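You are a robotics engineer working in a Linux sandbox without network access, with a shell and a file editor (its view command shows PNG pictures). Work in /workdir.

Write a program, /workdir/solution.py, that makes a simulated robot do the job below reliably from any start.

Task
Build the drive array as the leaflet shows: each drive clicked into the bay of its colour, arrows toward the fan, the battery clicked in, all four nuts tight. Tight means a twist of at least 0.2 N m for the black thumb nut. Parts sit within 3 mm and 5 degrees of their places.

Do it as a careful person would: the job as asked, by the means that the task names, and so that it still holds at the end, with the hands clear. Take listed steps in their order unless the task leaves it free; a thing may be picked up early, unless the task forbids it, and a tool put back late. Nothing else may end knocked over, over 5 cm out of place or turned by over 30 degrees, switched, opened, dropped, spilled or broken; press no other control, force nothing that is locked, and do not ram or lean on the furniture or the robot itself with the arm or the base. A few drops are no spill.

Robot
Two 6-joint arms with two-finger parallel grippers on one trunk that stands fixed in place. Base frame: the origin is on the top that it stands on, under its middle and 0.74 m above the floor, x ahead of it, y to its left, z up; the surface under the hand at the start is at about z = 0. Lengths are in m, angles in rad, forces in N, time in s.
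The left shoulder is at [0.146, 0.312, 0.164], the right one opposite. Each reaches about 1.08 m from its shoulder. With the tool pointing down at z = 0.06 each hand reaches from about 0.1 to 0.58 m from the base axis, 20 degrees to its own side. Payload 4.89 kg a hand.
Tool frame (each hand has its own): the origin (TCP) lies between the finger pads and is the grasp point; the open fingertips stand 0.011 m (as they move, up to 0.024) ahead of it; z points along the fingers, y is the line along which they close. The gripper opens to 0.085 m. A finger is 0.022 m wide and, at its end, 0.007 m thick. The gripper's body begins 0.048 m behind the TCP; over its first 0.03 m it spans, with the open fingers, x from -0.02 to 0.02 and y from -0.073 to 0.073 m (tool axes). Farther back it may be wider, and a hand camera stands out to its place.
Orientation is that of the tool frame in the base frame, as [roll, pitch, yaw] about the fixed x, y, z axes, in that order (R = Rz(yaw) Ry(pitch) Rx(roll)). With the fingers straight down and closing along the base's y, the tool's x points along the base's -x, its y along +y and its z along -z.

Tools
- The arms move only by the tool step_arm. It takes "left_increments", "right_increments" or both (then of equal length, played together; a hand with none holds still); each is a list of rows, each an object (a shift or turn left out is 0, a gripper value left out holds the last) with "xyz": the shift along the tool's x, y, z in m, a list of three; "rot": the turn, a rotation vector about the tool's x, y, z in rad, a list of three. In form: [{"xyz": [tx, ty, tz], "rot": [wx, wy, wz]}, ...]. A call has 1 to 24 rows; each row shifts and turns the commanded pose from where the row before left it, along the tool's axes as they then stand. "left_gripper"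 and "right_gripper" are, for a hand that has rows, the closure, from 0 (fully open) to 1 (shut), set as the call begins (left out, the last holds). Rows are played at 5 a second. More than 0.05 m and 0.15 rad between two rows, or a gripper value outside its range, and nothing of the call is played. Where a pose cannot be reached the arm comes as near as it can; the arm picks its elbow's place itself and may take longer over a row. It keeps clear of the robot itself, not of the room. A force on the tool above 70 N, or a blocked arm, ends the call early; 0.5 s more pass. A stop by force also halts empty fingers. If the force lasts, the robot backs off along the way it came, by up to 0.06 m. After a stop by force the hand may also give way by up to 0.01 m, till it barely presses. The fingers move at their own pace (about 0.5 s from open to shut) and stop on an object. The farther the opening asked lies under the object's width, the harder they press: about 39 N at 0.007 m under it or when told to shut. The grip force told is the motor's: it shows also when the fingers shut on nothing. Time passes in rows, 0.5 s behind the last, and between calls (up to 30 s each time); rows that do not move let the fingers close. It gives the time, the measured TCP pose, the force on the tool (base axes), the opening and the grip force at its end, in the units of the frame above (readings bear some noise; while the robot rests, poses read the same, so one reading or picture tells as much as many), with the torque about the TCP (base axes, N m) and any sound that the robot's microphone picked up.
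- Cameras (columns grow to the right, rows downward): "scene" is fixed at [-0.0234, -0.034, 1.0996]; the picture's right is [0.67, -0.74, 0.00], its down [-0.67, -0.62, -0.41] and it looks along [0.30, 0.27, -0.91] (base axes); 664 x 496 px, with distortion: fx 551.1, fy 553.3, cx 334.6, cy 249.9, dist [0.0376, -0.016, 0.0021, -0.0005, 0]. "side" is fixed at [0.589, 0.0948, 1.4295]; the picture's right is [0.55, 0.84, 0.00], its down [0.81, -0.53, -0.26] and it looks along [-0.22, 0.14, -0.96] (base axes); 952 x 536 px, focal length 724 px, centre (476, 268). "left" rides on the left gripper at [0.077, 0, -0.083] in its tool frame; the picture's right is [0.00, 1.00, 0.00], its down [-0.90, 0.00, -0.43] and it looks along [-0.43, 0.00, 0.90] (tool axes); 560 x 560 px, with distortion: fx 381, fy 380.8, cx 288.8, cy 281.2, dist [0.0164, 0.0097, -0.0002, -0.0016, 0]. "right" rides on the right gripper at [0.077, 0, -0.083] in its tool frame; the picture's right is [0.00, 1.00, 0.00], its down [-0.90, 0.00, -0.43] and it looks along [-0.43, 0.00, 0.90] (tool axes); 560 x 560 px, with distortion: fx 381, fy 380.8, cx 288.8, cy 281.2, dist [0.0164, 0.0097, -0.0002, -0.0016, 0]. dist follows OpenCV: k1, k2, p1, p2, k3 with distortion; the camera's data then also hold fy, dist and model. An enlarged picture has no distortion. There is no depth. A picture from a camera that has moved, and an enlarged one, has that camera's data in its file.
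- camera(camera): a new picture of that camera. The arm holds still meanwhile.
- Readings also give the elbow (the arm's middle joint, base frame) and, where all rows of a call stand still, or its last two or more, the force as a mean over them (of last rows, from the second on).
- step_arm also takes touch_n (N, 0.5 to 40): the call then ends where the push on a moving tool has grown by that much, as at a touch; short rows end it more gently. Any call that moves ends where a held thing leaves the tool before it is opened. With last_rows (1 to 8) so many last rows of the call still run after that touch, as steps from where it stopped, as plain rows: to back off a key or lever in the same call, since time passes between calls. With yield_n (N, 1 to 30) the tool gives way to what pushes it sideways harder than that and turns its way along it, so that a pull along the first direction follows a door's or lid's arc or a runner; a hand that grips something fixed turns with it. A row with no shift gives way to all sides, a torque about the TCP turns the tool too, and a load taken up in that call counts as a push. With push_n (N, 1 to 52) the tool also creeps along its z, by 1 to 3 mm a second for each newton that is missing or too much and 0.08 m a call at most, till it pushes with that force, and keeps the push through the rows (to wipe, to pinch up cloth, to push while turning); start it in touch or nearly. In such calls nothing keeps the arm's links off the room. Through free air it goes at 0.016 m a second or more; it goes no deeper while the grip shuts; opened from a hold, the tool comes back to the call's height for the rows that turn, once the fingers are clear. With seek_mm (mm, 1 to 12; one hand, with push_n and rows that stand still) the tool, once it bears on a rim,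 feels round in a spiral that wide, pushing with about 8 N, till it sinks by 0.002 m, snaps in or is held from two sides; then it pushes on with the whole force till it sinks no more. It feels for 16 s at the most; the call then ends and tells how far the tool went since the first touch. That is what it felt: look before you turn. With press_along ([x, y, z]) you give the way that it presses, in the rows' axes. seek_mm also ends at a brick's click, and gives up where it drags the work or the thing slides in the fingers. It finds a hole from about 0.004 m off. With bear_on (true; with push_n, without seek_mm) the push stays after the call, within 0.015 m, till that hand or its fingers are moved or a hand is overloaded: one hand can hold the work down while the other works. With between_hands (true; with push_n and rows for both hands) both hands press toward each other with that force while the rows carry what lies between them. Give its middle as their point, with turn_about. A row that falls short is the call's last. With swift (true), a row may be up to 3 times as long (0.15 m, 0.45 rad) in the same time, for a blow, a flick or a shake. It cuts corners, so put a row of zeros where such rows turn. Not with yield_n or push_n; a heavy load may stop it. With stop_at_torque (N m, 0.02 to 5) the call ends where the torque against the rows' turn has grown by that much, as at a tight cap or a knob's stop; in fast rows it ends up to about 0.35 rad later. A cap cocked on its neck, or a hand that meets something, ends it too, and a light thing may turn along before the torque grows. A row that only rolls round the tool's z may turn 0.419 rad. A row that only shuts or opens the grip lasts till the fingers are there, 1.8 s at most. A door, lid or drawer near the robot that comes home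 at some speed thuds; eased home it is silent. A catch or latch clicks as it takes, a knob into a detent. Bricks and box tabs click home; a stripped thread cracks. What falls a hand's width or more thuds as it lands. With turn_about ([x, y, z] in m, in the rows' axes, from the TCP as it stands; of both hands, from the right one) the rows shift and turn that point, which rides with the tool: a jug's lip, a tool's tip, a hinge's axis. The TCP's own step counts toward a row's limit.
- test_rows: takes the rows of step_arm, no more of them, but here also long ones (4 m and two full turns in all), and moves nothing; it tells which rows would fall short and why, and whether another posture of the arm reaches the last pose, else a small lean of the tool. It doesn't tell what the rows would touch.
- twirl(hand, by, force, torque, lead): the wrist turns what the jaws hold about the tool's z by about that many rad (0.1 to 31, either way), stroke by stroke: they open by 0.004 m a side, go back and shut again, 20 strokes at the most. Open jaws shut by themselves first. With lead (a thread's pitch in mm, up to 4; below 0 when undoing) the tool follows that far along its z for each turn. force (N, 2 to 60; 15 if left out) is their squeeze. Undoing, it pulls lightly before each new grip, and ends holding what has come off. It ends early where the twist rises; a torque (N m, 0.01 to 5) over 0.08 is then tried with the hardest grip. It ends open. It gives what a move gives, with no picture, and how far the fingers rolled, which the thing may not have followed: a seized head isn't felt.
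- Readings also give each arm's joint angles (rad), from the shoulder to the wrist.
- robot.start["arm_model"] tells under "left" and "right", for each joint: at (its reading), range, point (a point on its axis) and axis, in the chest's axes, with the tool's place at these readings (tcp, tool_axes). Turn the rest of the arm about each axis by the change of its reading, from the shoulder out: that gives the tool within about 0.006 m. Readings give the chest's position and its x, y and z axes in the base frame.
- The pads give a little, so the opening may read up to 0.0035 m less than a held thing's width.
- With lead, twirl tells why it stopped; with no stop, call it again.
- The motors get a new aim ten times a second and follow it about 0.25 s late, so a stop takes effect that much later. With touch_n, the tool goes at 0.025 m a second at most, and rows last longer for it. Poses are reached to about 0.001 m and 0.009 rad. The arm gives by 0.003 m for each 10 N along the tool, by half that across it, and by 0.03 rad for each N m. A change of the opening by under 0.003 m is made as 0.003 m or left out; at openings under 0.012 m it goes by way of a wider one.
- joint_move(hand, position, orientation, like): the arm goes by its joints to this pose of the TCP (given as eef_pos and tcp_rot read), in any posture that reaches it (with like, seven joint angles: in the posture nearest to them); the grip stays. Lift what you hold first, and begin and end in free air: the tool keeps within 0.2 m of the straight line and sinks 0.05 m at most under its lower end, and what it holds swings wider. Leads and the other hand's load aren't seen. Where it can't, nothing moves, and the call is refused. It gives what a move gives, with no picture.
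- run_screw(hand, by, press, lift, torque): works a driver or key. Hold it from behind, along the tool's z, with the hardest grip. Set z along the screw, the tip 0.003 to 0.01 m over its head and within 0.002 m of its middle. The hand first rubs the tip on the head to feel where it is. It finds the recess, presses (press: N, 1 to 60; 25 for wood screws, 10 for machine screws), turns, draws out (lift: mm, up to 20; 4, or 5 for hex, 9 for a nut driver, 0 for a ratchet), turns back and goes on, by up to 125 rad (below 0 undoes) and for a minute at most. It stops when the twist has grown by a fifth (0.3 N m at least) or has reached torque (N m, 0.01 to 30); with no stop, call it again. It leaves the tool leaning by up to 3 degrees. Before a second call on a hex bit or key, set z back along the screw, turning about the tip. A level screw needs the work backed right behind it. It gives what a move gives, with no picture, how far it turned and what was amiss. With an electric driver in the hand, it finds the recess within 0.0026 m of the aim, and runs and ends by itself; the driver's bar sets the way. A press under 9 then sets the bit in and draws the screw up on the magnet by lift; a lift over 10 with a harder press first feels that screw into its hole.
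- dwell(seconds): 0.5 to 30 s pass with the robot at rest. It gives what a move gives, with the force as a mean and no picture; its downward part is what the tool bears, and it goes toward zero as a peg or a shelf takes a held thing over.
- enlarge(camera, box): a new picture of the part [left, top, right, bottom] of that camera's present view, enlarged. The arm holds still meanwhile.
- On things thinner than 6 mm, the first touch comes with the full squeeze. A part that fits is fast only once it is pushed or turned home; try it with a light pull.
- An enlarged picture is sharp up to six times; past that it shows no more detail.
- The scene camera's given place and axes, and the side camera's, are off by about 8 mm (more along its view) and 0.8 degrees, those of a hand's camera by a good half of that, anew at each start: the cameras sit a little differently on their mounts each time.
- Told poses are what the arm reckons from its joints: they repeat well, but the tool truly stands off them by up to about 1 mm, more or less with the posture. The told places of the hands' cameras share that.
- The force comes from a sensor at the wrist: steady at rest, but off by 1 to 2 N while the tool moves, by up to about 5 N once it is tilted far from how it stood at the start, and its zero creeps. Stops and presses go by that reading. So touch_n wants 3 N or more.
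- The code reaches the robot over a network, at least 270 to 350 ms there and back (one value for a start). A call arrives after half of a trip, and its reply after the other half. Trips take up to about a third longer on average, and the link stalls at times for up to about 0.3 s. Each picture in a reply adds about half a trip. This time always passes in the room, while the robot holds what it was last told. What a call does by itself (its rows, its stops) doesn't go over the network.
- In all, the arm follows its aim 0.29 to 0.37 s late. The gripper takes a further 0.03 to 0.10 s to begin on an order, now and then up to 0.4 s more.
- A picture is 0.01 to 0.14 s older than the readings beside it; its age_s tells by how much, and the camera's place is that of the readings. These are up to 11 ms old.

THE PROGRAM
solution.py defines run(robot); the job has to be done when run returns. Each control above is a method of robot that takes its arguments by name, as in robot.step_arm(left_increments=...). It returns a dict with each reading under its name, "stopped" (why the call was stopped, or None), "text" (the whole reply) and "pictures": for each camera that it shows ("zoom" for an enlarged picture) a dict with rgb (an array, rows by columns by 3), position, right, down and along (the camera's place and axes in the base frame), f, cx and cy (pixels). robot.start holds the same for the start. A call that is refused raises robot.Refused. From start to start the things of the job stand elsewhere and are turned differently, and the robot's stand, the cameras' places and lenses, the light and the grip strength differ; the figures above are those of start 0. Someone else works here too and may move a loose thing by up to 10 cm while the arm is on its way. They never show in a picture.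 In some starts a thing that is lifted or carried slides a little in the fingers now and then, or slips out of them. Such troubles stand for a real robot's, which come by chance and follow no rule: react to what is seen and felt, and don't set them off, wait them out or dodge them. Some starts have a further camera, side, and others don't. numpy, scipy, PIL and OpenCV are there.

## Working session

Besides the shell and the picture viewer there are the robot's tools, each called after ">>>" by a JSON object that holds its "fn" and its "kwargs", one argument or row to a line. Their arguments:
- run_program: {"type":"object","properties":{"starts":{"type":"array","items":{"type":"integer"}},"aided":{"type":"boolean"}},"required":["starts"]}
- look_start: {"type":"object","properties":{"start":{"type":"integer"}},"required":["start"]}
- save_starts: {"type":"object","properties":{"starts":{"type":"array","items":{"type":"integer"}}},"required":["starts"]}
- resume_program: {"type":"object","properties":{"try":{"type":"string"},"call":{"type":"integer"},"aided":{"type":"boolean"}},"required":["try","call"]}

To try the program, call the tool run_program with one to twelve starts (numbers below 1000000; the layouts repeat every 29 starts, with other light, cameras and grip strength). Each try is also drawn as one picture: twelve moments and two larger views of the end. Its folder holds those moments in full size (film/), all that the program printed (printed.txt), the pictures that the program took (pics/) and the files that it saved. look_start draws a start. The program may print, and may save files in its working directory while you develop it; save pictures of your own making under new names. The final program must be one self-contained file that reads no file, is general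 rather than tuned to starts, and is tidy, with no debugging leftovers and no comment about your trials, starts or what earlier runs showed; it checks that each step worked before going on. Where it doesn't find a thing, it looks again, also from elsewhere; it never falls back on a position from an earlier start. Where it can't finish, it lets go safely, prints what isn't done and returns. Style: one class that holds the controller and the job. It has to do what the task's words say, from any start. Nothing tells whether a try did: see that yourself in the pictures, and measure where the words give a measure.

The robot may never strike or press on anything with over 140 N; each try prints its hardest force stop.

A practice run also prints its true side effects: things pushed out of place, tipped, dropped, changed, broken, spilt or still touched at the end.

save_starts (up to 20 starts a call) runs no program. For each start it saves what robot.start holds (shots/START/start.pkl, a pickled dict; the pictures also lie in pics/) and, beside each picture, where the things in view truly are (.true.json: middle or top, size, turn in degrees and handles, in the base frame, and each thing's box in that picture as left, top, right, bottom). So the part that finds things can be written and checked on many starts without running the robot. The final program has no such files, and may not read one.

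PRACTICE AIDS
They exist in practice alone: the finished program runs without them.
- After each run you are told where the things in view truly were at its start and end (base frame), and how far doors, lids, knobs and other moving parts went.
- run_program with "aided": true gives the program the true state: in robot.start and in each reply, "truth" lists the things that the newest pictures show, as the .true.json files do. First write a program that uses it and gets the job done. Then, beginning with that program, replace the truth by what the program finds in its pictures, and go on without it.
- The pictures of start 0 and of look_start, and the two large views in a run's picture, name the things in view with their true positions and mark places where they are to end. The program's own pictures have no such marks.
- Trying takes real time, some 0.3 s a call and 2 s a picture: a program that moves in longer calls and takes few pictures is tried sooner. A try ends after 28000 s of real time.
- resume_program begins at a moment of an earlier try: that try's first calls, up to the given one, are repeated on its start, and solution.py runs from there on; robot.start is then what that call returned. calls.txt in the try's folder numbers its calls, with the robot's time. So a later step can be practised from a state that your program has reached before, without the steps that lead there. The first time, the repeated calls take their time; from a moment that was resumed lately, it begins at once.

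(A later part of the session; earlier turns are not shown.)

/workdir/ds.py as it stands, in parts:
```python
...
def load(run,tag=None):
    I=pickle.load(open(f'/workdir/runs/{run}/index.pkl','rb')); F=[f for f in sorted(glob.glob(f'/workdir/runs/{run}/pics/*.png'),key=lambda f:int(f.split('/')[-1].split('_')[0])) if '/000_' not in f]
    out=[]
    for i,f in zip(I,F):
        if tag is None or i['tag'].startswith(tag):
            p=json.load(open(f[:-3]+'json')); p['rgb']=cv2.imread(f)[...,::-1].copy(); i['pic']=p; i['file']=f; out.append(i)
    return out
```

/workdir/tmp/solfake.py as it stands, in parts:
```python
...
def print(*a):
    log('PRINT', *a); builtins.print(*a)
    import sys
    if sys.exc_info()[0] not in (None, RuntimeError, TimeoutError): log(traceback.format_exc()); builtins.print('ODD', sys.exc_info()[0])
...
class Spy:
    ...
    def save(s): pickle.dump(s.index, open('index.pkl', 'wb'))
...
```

View /workdir/v/leaf.png

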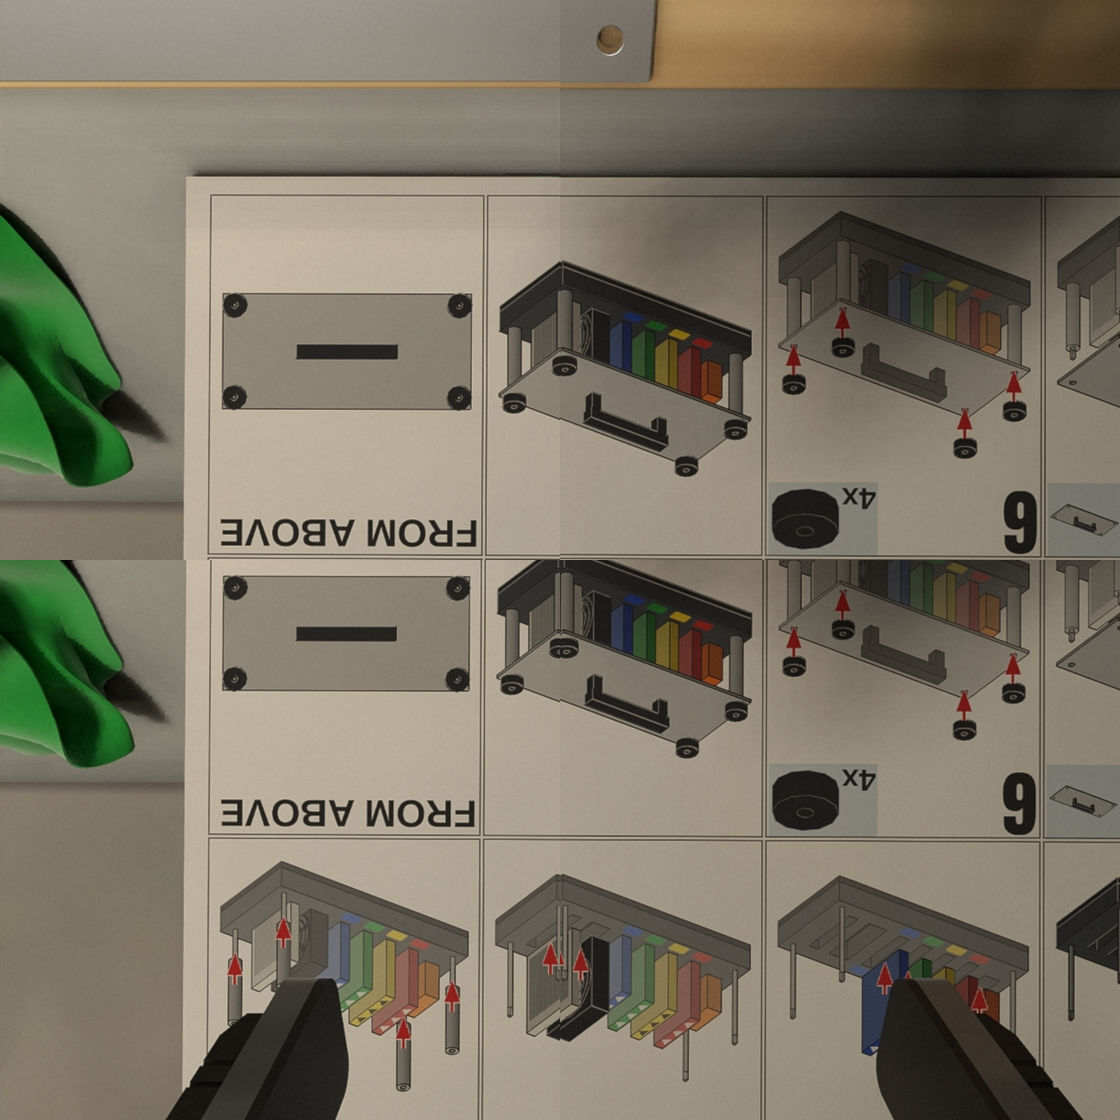

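>>> {"fn": "run_program", "kwargs": {
  "starts": [235,236,238,249,250,251,253,254,255,256,258,259]
}}

```text
start 235: the program ran to its end; ended at 1764 s after 601 calls; force stops 0; side effects: none; picture: runs/028_start235/film.png
truly, at the start (base frame, m): black fan cassette middle [0.425, -0.105, 0.058], turned -90.0 degrees; white dust filter middle [0.425, -0.165, 0.062], turned -90.0 degrees; silver top plate middle [0.427, 0.073, 0.029], turned 91.0 degrees; silver sleeve middle [0.245, -0.1, 0.052], turned -90.0 degrees; silver sleeve middle [0.245, -0.155, 0.052], turned -90.0 degrees; silver sleeve middle [0.31, -0.1, 0.052], turned -90.0 degrees; silver sleeve middle [0.31, -0.155, 0.052], turned -90.0 degrees; red drive middle [0.29, 0.35, 0.061], turned -90.0 degrees; yellow drive middle [0.29, 0.27, 0.061], turned -90.0 degrees; green drive middle [0.29, 0.39, 0.061], turned -90.0 degrees; blue drive middle [0.29, 0.31, 0.061], turned -90.0 degrees; orange battery middle [0.407, 0.378, 0.045], turned 80.0 degrees; black thumb nut middle [0.38, -0.201, 0.017], turned -92.0 degrees; black thumb nut middle [0.317, -0.259, 0.01], turned 26.0 degrees; black thumb nut middle [0.149, -0.26, 0.008], turned 0.0 degrees; black thumb nut middle [0.16, -0.064, 0.008], turned 140.0 degrees
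truly, at the end (base frame, m): black fan cassette middle [0.277, 0.026, 0.068], turned -90.0 degrees; white dust filter middle [0.276, -0.009, 0.072], turned -90.0 degrees; silver top plate middle [0.276, 0.089, 0.151], turned 90.0 degrees; silver sleeve middle [0.226, -0.032, 0.088], turned -91.0 degrees; silver sleeve middle [0.327, 0.211, 0.088], turned -47.0 degrees; silver sleeve middle [0.227, 0.212, 0.088], turned -49.0 degrees; silver sleeve middle [0.325, -0.032, 0.088], turned -83.0 degrees; red drive middle [0.277, 0.164, 0.071], turned -90.0 degrees; yellow drive middle [0.277, 0.131, 0.071], turned -90.0 degrees; green drive middle [0.277, 0.098, 0.071], turned -90.0 degrees; blue drive middle [0.276, 0.065, 0.071], turned -90.0 degrees; orange battery middle [0.277, 0.2, 0.055], turned 90.0 degrees; black thumb nut middle [0.226, -0.032, 0.143], turned 144.0 degrees; black thumb nut middle [0.326, -0.032, 0.143], turned 38.0 degrees; black thumb nut middle [0.327, 0.212, 0.143], turned 34.0 degrees; black thumb nut middle [0.227, 0.212, 0.143], turned 130.0 degrees
nut: it is not where it was
The drive array is built.

start 236: the program ran to its end; ended at 1822 s after 616 calls; force stops 0; side effects: none; picture: runs/028_start236/film.png
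truly, at the start (base frame, m): black fan cassette middle [0.392, -0.303, 0.031], turned 163.0 degrees; white dust filter middle [0.375, -0.165, 0.062], turned -90.0 degrees; silver top plate middle [0.378, 0.09, 0.029], turned -90.0 degrees; silver sleeve middle [0.195, -0.1, 0.052], turned -90.0 degrees; silver sleeve middle [0.195, -0.155, 0.052], turned -90.0 degrees; silver sleeve middle [0.26, -0.1, 0.052], turned -90.0 degrees; silver sleeve middle [0.26, -0.155, 0.052], turned -90.0 degrees; red drive middle [0.24, 0.35, 0.061], turned -90.0 degrees; yellow drive middle [0.24, 0.27, 0.061], turned -90.0 degrees; green drive middle [0.24, 0.39, 0.061], turned -90.0 degrees; blue drive middle [0.24, 0.31, 0.061], turned -90.0 degrees; orange battery middle [0.334, 0.269, 0.045], turned -39.0 degrees; black thumb nut middle [0.019, -0.165, 0.008], turned 151.0 degrees; black thumb nut middle [0.296, -0.206, 0.017], turned -80.0 degrees; black thumb nut middle [0.107, -0.166, 0.008], turned -79.0 degrees; black thumb nut middle [0.113, -0.04, 0.008], turned 58.0 degrees
truly, at the end (base frame, m): black fan cassette middle [0.227, 0.026, 0.068], turned -90.0 degrees; white dust filter middle [0.227, -0.009, 0.072], turned -90.0 degrees; silver top plate middle [0.228, 0.09, 0.151], turned -90.0 degrees; silver sleeve middle [0.177, -0.032, 0.088], turned -83.0 degrees; silver sleeve middle [0.178, 0.212, 0.088], turned -65.0 degrees; silver sleeve middle [0.277, -0.032, 0.088], turned -69.0 degrees; silver sleeve middle [0.277, 0.212, 0.088], turned -49.0 degrees; red drive middle [0.227, 0.164, 0.071], turned -90.0 degrees; yellow drive middle [0.227, 0.131, 0.071], turned -90.0 degrees; green drive middle [0.227, 0.098, 0.071], turned -90.0 degrees; blue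 drive middle [0.227, 0.065, 0.071], turned -90.0 degrees; orange battery middle [0.227, 0.2, 0.055], turned -90.0 degrees; black thumb nut middle [0.277, 0.212, 0.143], turned -169.0 degrees; black thumb nut middle [0.277, -0.032, 0.143], turned -103.0 degrees; black thumb nut middle [0.177, -0.032, 0.143], turned -92.0 degrees; black thumb nut middle [0.177, 0.212, 0.143], turned 77.0 degrees
fan: it slipped out of the fingers
The drive array is built.

start 238: the program ran to its end; ended at 1821 s after 656 calls; force stops 0; side effects: none; picture: runs/028_start238/film.png
truly, at the start (base frame, m): black fan cassette middle [0.252, -0.219, 0.058], turned -6.0 degrees; white dust filter middle [0.375, -0.165, 0.062], turned -90.0 degrees; silver top plate middle [0.378, 0.09, 0.029], turned -90.0 degrees; silver sleeve middle [0.195, -0.1, 0.052], turned -90.0 degrees; silver sleeve middle [0.195, -0.155, 0.052], turned -90.0 degrees; silver sleeve middle [0.26, -0.1, 0.052], turned -90.0 degrees; silver sleeve middle [0.26, -0.155, 0.052], turned -90.0 degrees; red drive middle [0.24, 0.35, 0.061], turned -90.0 degrees; yellow drive middle [0.24, 0.27, 0.061], turned -90.0 degrees; green drive middle [0.24, 0.39, 0.061], turned -90.0 degrees; blue drive middle [0.24, 0.31, 0.061], turned -90.0 degrees; orange battery middle [0.386, 0.358, 0.045], turned -2.0 degrees; black thumb nut middle [0.147, -0.13, 0.012], turned 57.0 degrees; black thumb nut middle [0.087, -0.16, 0.008], turned -18.0 degrees; black thumb nut middle [0.069, -0.109, 0.008], turned -101.0 degrees; black thumb nut middle [0.397, -0.235, 0.017], turned -95.0 degrees
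truly, at the end (base frame, m): black fan cassette middle [0.227, 0.026, 0.068], turned 90.0 degrees; white dust filter middle [0.228, -0.009, 0.072], turned -90.0 degrees; silver top plate middle [0.227, 0.091, 0.151], turned -90.0 degrees; silver sleeve middle [0.178, -0.033, 0.088], turned -95.0 degrees; silver sleeve middle [0.176, 0.212, 0.088], turned -43.0 degrees; silver sleeve middle [0.277, -0.031, 0.088], turned -69.0 degrees; silver sleeve middle [0.276, 0.213, 0.088], turned -58.0 degrees; red drive middle [0.226, 0.164, 0.071], turned -90.0 degrees; yellow drive middle [0.226, 0.131, 0.071], turned -90.0 degrees; green drive middle [0.227, 0.098, 0.071], turned -90.0 degrees; blue drive middle [0.227, 0.065, 0.071], turned -90.0 degrees; orange battery middle [0.226, 0.2, 0.055], turned -90.0 degrees; black thumb nut middle [0.176, 0.212, 0.143], turned 17.0 degrees; black thumb nut middle [0.277, -0.032, 0.143], turned -39.0 degrees; black thumb nut middle [0.276, 0.212, 0.143], turned -73.0 degrees; black thumb nut middle [0.177, -0.032, 0.143], turned -106.0 degrees
blue: it slipped out of the fingers
nut: it is not where it was
The drive array is built.

start 249: the program ran to its end; ended at 1687 s after 552 calls; force stops 0; side effects: none; picture: runs/028_start249/film.png
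truly, at the start (base frame, m): black fan cassette middle [0.425, -0.055, 0.058], turned -90.0 degrees; white dust filter middle [0.425, -0.115, 0.062], turned -90.0 degrees; silver top plate middle [0.428, 0.14, 0.029], turned -90.0 degrees; silver sleeve middle [0.245, -0.05, 0.052], turned -90.0 degrees; silver sleeve middle [0.245, -0.105, 0.052], turned -90.0 degrees; silver sleeve middle [0.31, -0.05, 0.052], turned -90.0 degrees; silver sleeve middle [0.31, -0.105, 0.052], turned -90.0 degrees; red drive middle [0.29, 0.4, 0.061], turned -90.0 degrees; yellow drive middle [0.29, 0.32, 0.061], turned -90.0 degrees; green drive middle [0.29, 0.44, 0.061], turned -90.0 degrees; blue drive middle [0.29, 0.36, 0.061], turned -90.0 degrees; orange battery middle [0.411, 0.429, 0.045], turned 131.0 degrees; black thumb nut middle [0.212, -0.143, 0.017], turned -70.0 degrees; black thumb nut middle [0.159, -0.099, 0.008], turned 7.0 degrees; black thumb nut middle [0.392, -0.219, 0.01], turned -82.0 degrees; black thumb nut middle [0.269, -0.157, 0.017], turned -95.0 degrees
truly, at the end (base frame, m): black fan cassette middle [0.275, 0.076, 0.068], turned -90.0 degrees; white dust filter middle [0.275, 0.041, 0.072], turned -90.0 degrees; silver top plate middle [0.276, 0.139, 0.151], turned -90.0 degrees; silver sleeve middle [0.325, 0.018, 0.088], turned -86.0 degrees; silver sleeve middle [0.326, 0.261, 0.088], turned -44.0 degrees; silver sleeve middle [0.225, 0.018, 0.088], turned -95.0 degrees; silver sleeve middle [0.226, 0.262, 0.088], turned -54.0 degrees; red drive middle [0.276, 0.214, 0.071], turned -90.0 degrees; yellow drive middle [0.276, 0.181, 0.071], turned -90.0 degrees; green drive middle [0.276, 0.148, 0.071], turned -90.0 degrees; blue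 drive middle [0.276, 0.115, 0.071], turned -90.0 degrees; orange battery middle [0.276, 0.25, 0.055], turned 90.0 degrees; black thumb nut middle [0.326, 0.262, 0.143], turned -52.0 degrees; black thumb nut middle [0.326, 0.018, 0.143], turned -5.0 degrees; black thumb nut middle [0.226, 0.018, 0.143], turned -111.0 degrees; black thumb nut middle [0.226, 0.262, 0.143], turned -81.0 degrees
nut: it is not where it was
The drive array is built.

start 250: the program ran to its end; ended at 1783 s after 572 calls; force stops 0; side effects: none; picture: runs/028_start250/film.png
truly, at the start (base frame, m): black fan cassette middle [0.425, -0.005, 0.058], turned -90.0 degrees; white dust filter middle [0.425, -0.065, 0.062], turned -90.0 degrees; silver top plate middle [0.428, 0.19, 0.029], turned -90.0 degrees; silver sleeve middle [0.245, 0.0, 0.052], turned -90.0 degrees; silver sleeve middle [0.245, -0.055, 0.052], turned -90.0 degrees; silver sleeve middle [0.31, 0.0, 0.052], turned -90.0 degrees; silver sleeve middle [0.31, -0.055, 0.052], turned -90.0 degrees; red drive middle [0.29, 0.45, 0.061], turned -90.0 degrees; yellow drive middle [0.29, 0.37, 0.061], turned -90.0 degrees; green drive middle [0.29, 0.49, 0.061], turned -90.0 degrees; blue drive middle [0.29, 0.41, 0.061], turned -90.0 degrees; orange battery middle [0.489, 0.391, 0.045], turned 24.0 degrees; black thumb nut middle [0.37, -0.17, 0.01], turned -103.0 degrees; black thumb nut middle [0.138, 0.043, 0.008], turned -134.0 degrees; black thumb nut middle [0.312, -0.167, 0.01], turned -119.0 degrees; black thumb nut middle [0.253, -0.124, 0.017], turned -115.0 degrees
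truly, at the end (base frame, m): black fan cassette middle [0.275, 0.126, 0.068], turned -90.0 degrees; white dust filter middle [0.276, 0.092, 0.072], turned -90.0 degrees; silver top plate middle [0.276, 0.19, 0.151], turned -90.0 degrees; silver sleeve middle [0.326, 0.068, 0.088], turned -91.0 degrees; silver sleeve middle [0.327, 0.312, 0.088], turned -34.0 degrees; silver sleeve middle [0.226, 0.313, 0.088], turned -68.0 degrees; silver sleeve middle [0.226, 0.069, 0.088], turned -93.0 degrees; red drive middle [0.277, 0.264, 0.071], turned -90.0 degrees; yellow drive middle [0.276, 0.231, 0.071], turned -90.0 degrees; green drive middle [0.276, 0.198, 0.071], turned -90.0 degrees; blue drive middle [0.276, 0.165, 0.071], turned -91.0 degrees; orange battery middle [0.277, 0.3, 0.055], turned 90.0 degrees; black thumb nut middle [0.227, 0.313, 0.143], turned -107.0 degrees; black thumb nut middle [0.225, 0.069, 0.143], turned -149.0 degrees; black thumb nut middle [0.325, 0.068, 0.143], turned -97.0 degrees; black thumb nut middle [0.327, 0.312, 0.143], turned -105.0 degrees
red: it slipped out of the fingers
nut: it is not where it was
The drive array is built.

start 251: the program ran to its end; ended at 1758 s after 572 calls; force stops 0; side effects: none; picture: runs/028_start251/film.png
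truly, at the start (base frame, m): black fan cassette middle [0.375, -0.105, 0.058], turned -90.0 degrees; white dust filter middle [0.375, -0.165, 0.062], turned -90.0 degrees; silver top plate middle [0.378, 0.09, 0.029], turned -90.0 degrees; silver sleeve middle [0.195, -0.1, 0.052], turned -90.0 degrees; silver sleeve middle [0.195, -0.155, 0.052], turned -90.0 degrees; silver sleeve middle [0.26, -0.1, 0.052], turned -90.0 degrees; silver sleeve middle [0.26, -0.155, 0.052], turned -90.0 degrees; red drive middle [0.24, 0.35, 0.061], turned -90.0 degrees; yellow drive middle [0.24, 0.27, 0.061], turned -90.0 degrees; green drive middle [0.24, 0.39, 0.061], turned -90.0 degrees; blue drive middle [0.24, 0.31, 0.061], turned -90.0 degrees; orange battery middle [0.36, 0.383, 0.045], turned -13.0 degrees; black thumb nut middle [0.341, -0.234, 0.017], turned 28.0 degrees; black thumb nut middle [0.286, -0.271, 0.01], turned -33.0 degrees; black thumb nut middle [0.072, -0.116, 0.008], turned 144.0 degrees; black thumb nut middle [0.053, -0.235, 0.008], turned -35.0 degrees
truly, at the end (base frame, m): black fan cassette middle [0.227, 0.026, 0.068], turned -90.0 degrees; white dust filter middle [0.226, -0.009, 0.072], turned -90.0 degrees; silver top plate middle [0.227, 0.09, 0.151], turned -90.0 degrees; silver sleeve middle [0.275, -0.032, 0.088], turned -94.0 degrees; silver sleeve middle [0.176, 0.212, 0.088], turned -40.0 degrees; silver sleeve middle [0.276, 0.212, 0.088], turned -69.0 degrees; silver sleeve middle [0.175, -0.032, 0.088], turned -67.0 degrees; red drive middle [0.227, 0.164, 0.071], turned -90.0 degrees; green drive middle [0.226, 0.098, 0.071], turned -90.0 degrees; blue drive middle [0.226, 0.065, 0.071], turned -90.0 degrees; orange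 battery middle [0.227, 0.2, 0.055], turned -90.0 degrees; black thumb nut middle [0.176, -0.032, 0.143], turned 39.0 degrees; black thumb nut middle [0.177, 0.212, 0.143], turned -2.0 degrees; black thumb nut middle [0.276, -0.032, 0.143], turned 40.0 degrees; black thumb nut middle [0.277, 0.212, 0.143], turned -83.0 degrees; drive chassis middle [0.226, 0.09, 0.078], turned -90.0 degrees
The drive array is built.

start 253: the program ran to its end; ended at 1670 s after 554 calls; force stops 0; side effects: none; picture: runs/028_start253/film.png
truly, at the start (base frame, m): black fan cassette middle [0.085, 0.059, 0.049], turned -6.0 degrees; white dust filter middle [0.425, -0.015, 0.062], turned -90.0 degrees; silver top plate middle [0.428, 0.24, 0.029], turned -90.0 degrees; silver sleeve middle [0.245, 0.05, 0.052], turned -90.0 degrees; silver sleeve middle [0.245, -0.005, 0.052], turned -90.0 degrees; silver sleeve middle [0.31, 0.05, 0.052], turned -90.0 degrees; silver sleeve middle [0.31, -0.005, 0.052], turned -90.0 degrees; red drive middle [0.29, 0.5, 0.061], turned -90.0 degrees; yellow drive middle [0.29, 0.42, 0.061], turned -90.0 degrees; green drive middle [0.29, 0.54, 0.061], turned -90.0 degrees; blue drive middle [0.29, 0.46, 0.061], turned -90.0 degrees; orange battery middle [0.449, 0.476, 0.045], turned -51.0 degrees; black thumb nut middle [0.145, 0.056, 0.008], turned -72.0 degrees; black thumb nut middle [0.312, -0.095, 0.017], turned 101.0 degrees; black thumb nut middle [0.246, -0.078, 0.017], turned -18.0 degrees; black thumb nut middle [0.079, -0.116, 0.008], turned -167.0 degrees
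truly, at the end (base frame, m): black fan cassette middle [0.276, 0.176, 0.068], turned 90.0 degrees; white dust filter middle [0.277, 0.14, 0.072], turned -90.0 degrees; silver top plate middle [0.277, 0.239, 0.151], turned -90.0 degrees; silver sleeve middle [0.226, 0.117, 0.088], turned -89.0 degrees; silver sleeve middle [0.328, 0.362, 0.088], turned -20.0 degrees; silver sleeve middle [0.227, 0.361, 0.088], turned -68.0 degrees; silver sleeve middle [0.327, 0.117, 0.088], turned -91.0 degrees; red drive middle [0.277, 0.313, 0.071], turned -90.0 degrees; yellow drive middle [0.277, 0.28, 0.071], turned -90.0 degrees; green drive middle [0.277, 0.247, 0.071], turned -90.0 degrees; blue drive middle [0.277, 0.214, 0.071], turned -90.0 degrees; orange battery middle [0.277, 0.349, 0.055], turned 90.0 degrees; black thumb nut middle [0.326, 0.117, 0.143], turned -115.0 degrees; black thumb nut middle [0.226, 0.118, 0.143], turned 81.0 degrees; black thumb nut middle [0.327, 0.361, 0.143], turned -27.0 degrees; black thumb nut middle [0.227, 0.362, 0.143], turned -161.0 degrees
The drive array is built.

start 254: the program ran to its end; ended at 1740 s after 575 calls; force stops 0; side effects: none; picture: runs/028_start254/film.png
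truly, at the start (base frame, m): black fan cassette middle [0.341, -0.13, 0.058], turned 148.0 degrees; white dust filter middle [0.425, -0.065, 0.062], turned -90.0 degrees; silver top plate middle [0.428, 0.19, 0.029], turned -90.0 degrees; silver sleeve middle [0.245, 0.0, 0.052], turned -90.0 degrees; silver sleeve middle [0.245, -0.055, 0.052], turned -90.0 degrees; silver sleeve middle [0.31, 0.0, 0.052], turned -90.0 degrees; silver sleeve middle [0.31, -0.055, 0.052], turned -90.0 degrees; red drive middle [0.29, 0.45, 0.061], turned -90.0 degrees; yellow drive middle [0.29, 0.37, 0.061], turned -90.0 degrees; green drive middle [0.29, 0.49, 0.061], turned -90.0 degrees; blue drive middle [0.29, 0.41, 0.061], turned -90.0 degrees; orange battery middle [0.428, 0.483, 0.045], turned -126.0 degrees; black thumb nut middle [0.23, -0.17, 0.013], turned 54.0 degrees; black thumb nut middle [0.155, 0.028, 0.008], turned 171.0 degrees; black thumb nut middle [0.137, -0.08, 0.008], turned 1.0 degrees; black thumb nut middle [0.464, -0.126, 0.017], turned -114.0 degrees
truly, at the end (base frame, m): black fan cassette middle [0.275, 0.127, 0.068], turned 90.0 degrees; white dust filter middle [0.275, 0.092, 0.072], turned -90.0 degrees; silver top plate middle [0.276, 0.19, 0.151], turned -90.0 degrees; silver sleeve middle [0.225, 0.069, 0.088], turned -85.0 degrees; silver sleeve middle [0.326, 0.312, 0.088], turned -25.0 degrees; silver sleeve middle [0.227, 0.313, 0.088], turned -68.0 degrees; silver sleeve middle [0.325, 0.068, 0.088], turned -93.0 degrees; red drive middle [0.277, 0.264, 0.071], turned -90.0 degrees; yellow drive middle [0.276, 0.231, 0.071], turned -90.0 degrees; green drive middle [0.276, 0.198, 0.071], turned -91.0 degrees; blue drive middle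 [0.276, 0.165, 0.071], turned -90.0 degrees; black thumb nut middle [0.227, 0.313, 0.143], turned 123.0 degrees; black thumb nut middle [0.325, 0.068, 0.143], turned 175.0 degrees; black thumb nut middle [0.327, 0.312, 0.143], turned 31.0 degrees; black thumb nut middle [0.225, 0.069, 0.143], turned -172.0 degrees; drive chassis middle [0.276, 0.19, 0.078], turned -90.0 degrees
nut: it slipped out of the fingers
The drive array is built.

start 255: the program ran to its end; ended at 1848 s after 615 calls; force stops 0; side effects: none; picture: runs/028_start255/film.png
truly, at the start (base frame, m): black fan cassette middle [0.375, -0.105, 0.058], turned -90.0 degrees; white dust filter middle [0.375, -0.165, 0.062], turned -90.0 degrees; silver top plate middle [0.378, 0.09, 0.029], turned -90.0 degrees; silver sleeve middle [0.195, -0.1, 0.052], turned -90.0 degrees; silver sleeve middle [0.195, -0.155, 0.052], turned -90.0 degrees; silver sleeve middle [0.26, -0.1, 0.052], turned -90.0 degrees; silver sleeve middle [0.26, -0.155, 0.052], turned -90.0 degrees; red drive middle [0.24, 0.35, 0.061], turned -90.0 degrees; yellow drive middle [0.24, 0.27, 0.061], turned -90.0 degrees; green drive middle [0.24, 0.39, 0.061], turned -90.0 degrees; blue drive middle [0.24, 0.31, 0.061], turned -90.0 degrees; orange battery middle [0.418, 0.28, 0.045], turned 91.0 degrees; black thumb nut middle [0.114, -0.286, 0.008], turned -40.0 degrees; black thumb nut middle [0.121, -0.159, 0.008], turned 71.0 degrees; black thumb nut middle [0.124, -0.053, 0.008], turned -77.0 degrees; black thumb nut middle [0.278, -0.263, 0.008], turned 156.0 degrees
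truly, at the end (base frame, m): black fan cassette middle [0.227, 0.027, 0.068], turned -90.0 degrees; white dust filter middle [0.227, -0.008, 0.072], turned -90.0 degrees; silver top plate middle [0.228, 0.091, 0.151], turned -90.0 degrees; silver sleeve middle [0.278, 0.213, 0.088], turned -66.0 degrees; silver sleeve middle [0.178, 0.212, 0.088], turned -43.0 degrees; silver sleeve middle [0.177, -0.032, 0.088], turned -87.0 degrees; silver sleeve middle [0.276, -0.032, 0.088], turned -70.0 degrees; red drive middle [0.227, 0.164, 0.071], turned -90.0 degrees; yellow drive middle [0.227, 0.131, 0.071], turned -90.0 degrees; blue drive middle [0.227, 0.065, 0.071], turned -90.0 degrees; orange battery middle [0.227, 0.2, 0.055], turned 90.0 degrees; black thumb nut middle [0.177, 0.213, 0.143], turned -51.0 degrees; black thumb nut middle [0.277, -0.032, 0.143], turned 32.0 degrees; black thumb nut middle [0.177, -0.031, 0.143], turned -98.0 degrees; black thumb nut middle [0.277, 0.212, 0.143], turned -175.0 degrees; drive chassis middle [0.227, 0.09, 0.078], turned -90.0 degrees
The drive array is built.

start 256: the program ran to its end; ended at 1748 s after 588 calls; force stops 0; side effects: none; picture: runs/028_start256/film.png
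truly, at the start (base frame, m): black fan cassette middle [0.375, -0.105, 0.058], turned -90.0 degrees; white dust filter middle [0.375, -0.165, 0.062], turned -90.0 degrees; silver top plate middle [0.378, 0.09, 0.029], turned -90.0 degrees; silver sleeve middle [0.195, -0.1, 0.052], turned -90.0 degrees; silver sleeve middle [0.195, -0.155, 0.052], turned -90.0 degrees; silver sleeve middle [0.26, -0.1, 0.052], turned -90.0 degrees; silver sleeve middle [0.26, -0.155, 0.052], turned -90.0 degrees; red drive middle [0.24, 0.35, 0.061], turned -90.0 degrees; yellow drive middle [0.24, 0.27, 0.061], turned -90.0 degrees; green drive middle [0.24, 0.39, 0.061], turned -90.0 degrees; blue drive middle [0.24, 0.31, 0.061], turned -90.0 degrees; orange battery middle [0.398, 0.313, 0.045], turned -164.0 degrees; black thumb nut middle [0.063, -0.059, 0.008], turned -74.0 degrees; black thumb nut middle [0.165, -0.249, 0.017], turned -117.0 degrees; black thumb nut middle [0.301, -0.15, 0.017], turned 47.0 degrees; black thumb nut middle [0.425, -0.263, 0.008], turned 67.0 degrees
truly, at the end (base frame, m): black fan cassette middle [0.226, 0.027, 0.068], turned -90.0 degrees; white dust filter middle [0.227, -0.008, 0.072], turned -90.0 degrees; silver top plate middle [0.227, 0.091, 0.151], turned -90.0 degrees; silver sleeve middle [0.277, 0.214, 0.088], turned -67.0 degrees; silver sleeve middle [0.176, 0.213, 0.088], turned -42.0 degrees; silver sleeve middle [0.277, -0.031, 0.088], turned -68.0 degrees; silver sleeve middle [0.177, -0.031, 0.088], turned -67.0 degrees; red drive middle [0.226, 0.165, 0.071], turned -90.0 degrees; green drive middle [0.227, 0.099, 0.071], turned -90.0 degrees; blue drive middle [0.227, 0.066, 0.071], turned -90.0 degrees; orange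 battery middle [0.226, 0.201, 0.055], turned 90.0 degrees; black thumb nut middle [0.177, -0.031, 0.143], turned -82.0 degrees; black thumb nut middle [0.277, -0.031, 0.143], turned -112.0 degrees; black thumb nut middle [0.176, 0.213, 0.143], turned 54.0 degrees; black thumb nut middle [0.276, 0.213, 0.143], turned 49.0 degrees; drive chassis middle [0.227, 0.091, 0.078], turned -90.0 degrees
The drive array is built.

start 258: the program ran to its end; ended at 1695 s after 570 calls; force stops 0; side effects: none; picture: runs/028_start258/film.png
truly, at the start (base frame, m): black fan cassette middle [0.472, -0.087, 0.058], turned -170.0 degrees; white dust filter middle [0.425, -0.015, 0.062], turned -90.0 degrees; silver top plate middle [0.428, 0.24, 0.029], turned -90.0 degrees; silver sleeve middle [0.245, 0.05, 0.052], turned -90.0 degrees; silver sleeve middle [0.245, -0.005, 0.052], turned -90.0 degrees; silver sleeve middle [0.31, 0.05, 0.052], turned -90.0 degrees; silver sleeve middle [0.31, -0.005, 0.052], turned -90.0 degrees; red drive middle [0.29, 0.5, 0.061], turned -90.0 degrees; yellow drive middle [0.29, 0.42, 0.061], turned -90.0 degrees; green drive middle [0.29, 0.54, 0.061], turned -90.0 degrees; blue drive middle [0.29, 0.46, 0.061], turned -90.0 degrees; orange battery middle [0.387, 0.493, 0.045], turned 157.0 degrees; black thumb nut middle [0.066, 0.106, 0.008], turned -24.0 degrees; black thumb nut middle [0.132, 0.043, 0.008], turned 148.0 degrees; black thumb nut middle [0.364, -0.091, 0.017], turned -139.0 degrees; black thumb nut middle [0.21, -0.099, 0.017], turned 75.0 degrees
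truly, at the end (base frame, m): black fan cassette middle [0.275, 0.176, 0.068], turned -90.0 degrees; white dust filter middle [0.274, 0.142, 0.072], turned -90.0 degrees; silver top plate middle [0.276, 0.239, 0.151], turned -91.0 degrees; silver sleeve middle [0.225, 0.119, 0.088], turned -95.0 degrees; silver sleeve middle [0.326, 0.361, 0.088], turned -23.0 degrees; silver sleeve middle [0.226, 0.362, 0.088], turned -24.0 degrees; silver sleeve middle [0.325, 0.117, 0.088], turned -95.0 degrees; red drive middle [0.276, 0.314, 0.071], turned -90.0 degrees; yellow drive middle [0.276, 0.281, 0.071], turned -90.0 degrees; green drive middle [0.276, 0.248, 0.071], turned -90.0 degrees; blue drive middle [0.276, 0.215, 0.071], turned -90.0 degrees; orange battery middle [0.277, 0.35, 0.055], turned -90.0 degrees; black thumb nut middle [0.227, 0.362, 0.143], turned -58.0 degrees; black thumb nut middle [0.327, 0.362, 0.143], turned -176.0 degrees; black thumb nut middle [0.225, 0.118, 0.143], turned 173.0 degrees; black thumb nut middle [0.325, 0.118, 0.143], turned 82.0 degrees
green: it slipped out of the fingers
The drive array is built.

start 259: the program ran to its end; ended at 1817 s after 608 calls; force stops 0; side effects: none; picture: runs/028_start259/film.png
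truly, at the start (base frame, m): black fan cassette middle [0.375, -0.105, 0.058], turned -90.0 degrees; white dust filter middle [0.375, -0.165, 0.062], turned -90.0 degrees; silver top plate middle [0.378, 0.09, 0.029], turned -90.0 degrees; silver sleeve middle [0.195, -0.1, 0.052], turned -90.0 degrees; silver sleeve middle [0.195, -0.155, 0.052], turned -90.0 degrees; silver sleeve middle [0.26, -0.1, 0.052], turned -90.0 degrees; silver sleeve middle [0.26, -0.155, 0.052], turned -90.0 degrees; red drive middle [0.24, 0.35, 0.061], turned -90.0 degrees; yellow drive middle [0.24, 0.27, 0.061], turned -90.0 degrees; green drive middle [0.24, 0.39, 0.061], turned -90.0 degrees; blue drive middle [0.24, 0.31, 0.061], turned -90.0 degrees; orange battery middle [0.328, 0.313, 0.045], turned -43.0 degrees; black thumb nut middle [0.013, -0.258, 0.008], turned -18.0 degrees; black thumb nut middle [0.02, -0.119, 0.008], turned 57.0 degrees; black thumb nut middle [0.08, -0.076, 0.008], turned -14.0 degrees; black thumb nut middle [0.292, -0.261, 0.01], turned -51.0 degrees
truly, at the end (base frame, m): black fan cassette middle [0.226, 0.027, 0.068], turned -90.0 degrees; white dust filter middle [0.226, -0.008, 0.072], turned -90.0 degrees; silver top plate middle [0.227, 0.09, 0.151], turned -90.0 degrees; silver sleeve middle [0.175, -0.031, 0.088], turned -94.0 degrees; silver sleeve middle [0.176, 0.212, 0.088], turned -47.0 degrees; silver sleeve middle [0.276, -0.032, 0.088], turned -67.0 degrees; silver sleeve middle [0.276, 0.213, 0.088], turned -51.0 degrees; red drive middle [0.226, 0.165, 0.071], turned -90.0 degrees; yellow drive middle [0.226, 0.132, 0.071], turned -90.0 degrees; green drive middle [0.226, 0.099, 0.071], turned -90.0 degrees; blue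 drive middle [0.226, 0.066, 0.071], turned -90.0 degrees; orange battery middle [0.227, 0.201, 0.055], turned -90.0 degrees; black thumb nut middle [0.176, -0.031, 0.143], turned -97.0 degrees; black thumb nut middle [0.276, -0.032, 0.143], turned -8.0 degrees; black thumb nut middle [0.176, 0.213, 0.143], turned -55.0 degrees; black thumb nut middle [0.276, 0.212, 0.143], turned -41.0 degrees
The drive array is built.
```

```bash
cd /workdir
cp solution.py tmp/solution_028.py; ls runs/028_start251; ls runs/028_start251/pics | grep -c png; grep -n twirl runs/028_start251/calls.txt | head -20; sed -n 1,6p runs/028_start251/calls.txt; cat runs/028_start251/printed.txt
```

```text
calls.txt
film
film.png
pics
printed.txt
solution.py
113
412:412 890.9 s twirl
417:417 958.0 s twirl
421:421 997.4 s twirl
450:450 1112.5 s twirl
454:454 1179.0 s twirl
459:459 1220.1 s twirl
490:490 1350.6 s twirl
495:495 1418.9 s twirl
500:500 1450.2 s twirl
559:559 1647.2 s twirl
564:564 1714.2 s twirl
568:568 1752.5 s twirl
1 1.5 s step_arm
2 2.9 s step_arm
3 4.9 s step_arm
4 6.5 s step_arm
5 6.9 s test_rows
6 11.4 s step_arm
The drive array is built.
```

```bash
cd /workdir; python - <<'E'
import json,glob,re
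from PIL import Image,ImageDraw
S=Image.new('RGB',(4*420,3*420))
for k,d in enumerate(sorted(glob.glob('runs/028_start*'))):
    first=min(int(l.split()[0]) for l in open(d+'/calls.txt') if 'twirl' in l)
    pick=None
    for j in sorted(glob.glob(d+'/pics/*_zoom.json')):
        n=int(j.split('/')[-1][:3]); c=json.load(open(j)); p=c['position']
        if 250<n<first and 0.402<p[2]<0.413 and c['along'][2]>-0.93 and p[0]<0.3: pick=j
    if pick:
        im=Image.open(pick.replace('.json','.png')).convert('RGB').resize((420,420)); ImageDraw.Draw(im).text((5,5),d[-3:]+' '+pick[-13:-10],fill=(255,255,0)); S.paste(im,((k%4)*420,(k//4)*420))
    print(d,pick)
S.save('v/ps.png')
E
```

```text
runs/028_start235 runs/028_start235/pics/384_zoom.json
runs/028_start236 runs/028_start236/pics/444_zoom.json
runs/028_start238 runs/028_start238/pics/484_zoom.json
runs/028_start249 runs/028_start249/pics/375_zoom.json
runs/028_start250 runs/028_start250/pics/404_zoom.json
runs/028_start251 runs/028_start251/pics/400_zoom.json
runs/028_start253 runs/028_start253/pics/411_zoom.json
runs/028_start254 runs/028_start254/pics/377_zoom.json
runs/028_start255 runs/028_start255/pics/393_zoom.json
runs/028_start256 runs/028_start256/pics/409_zoom.json
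runs/028_start258 runs/028_start258/pics/420_zoom.json
runs/028_start259 runs/028_start259/pics/419_zoom.json
```

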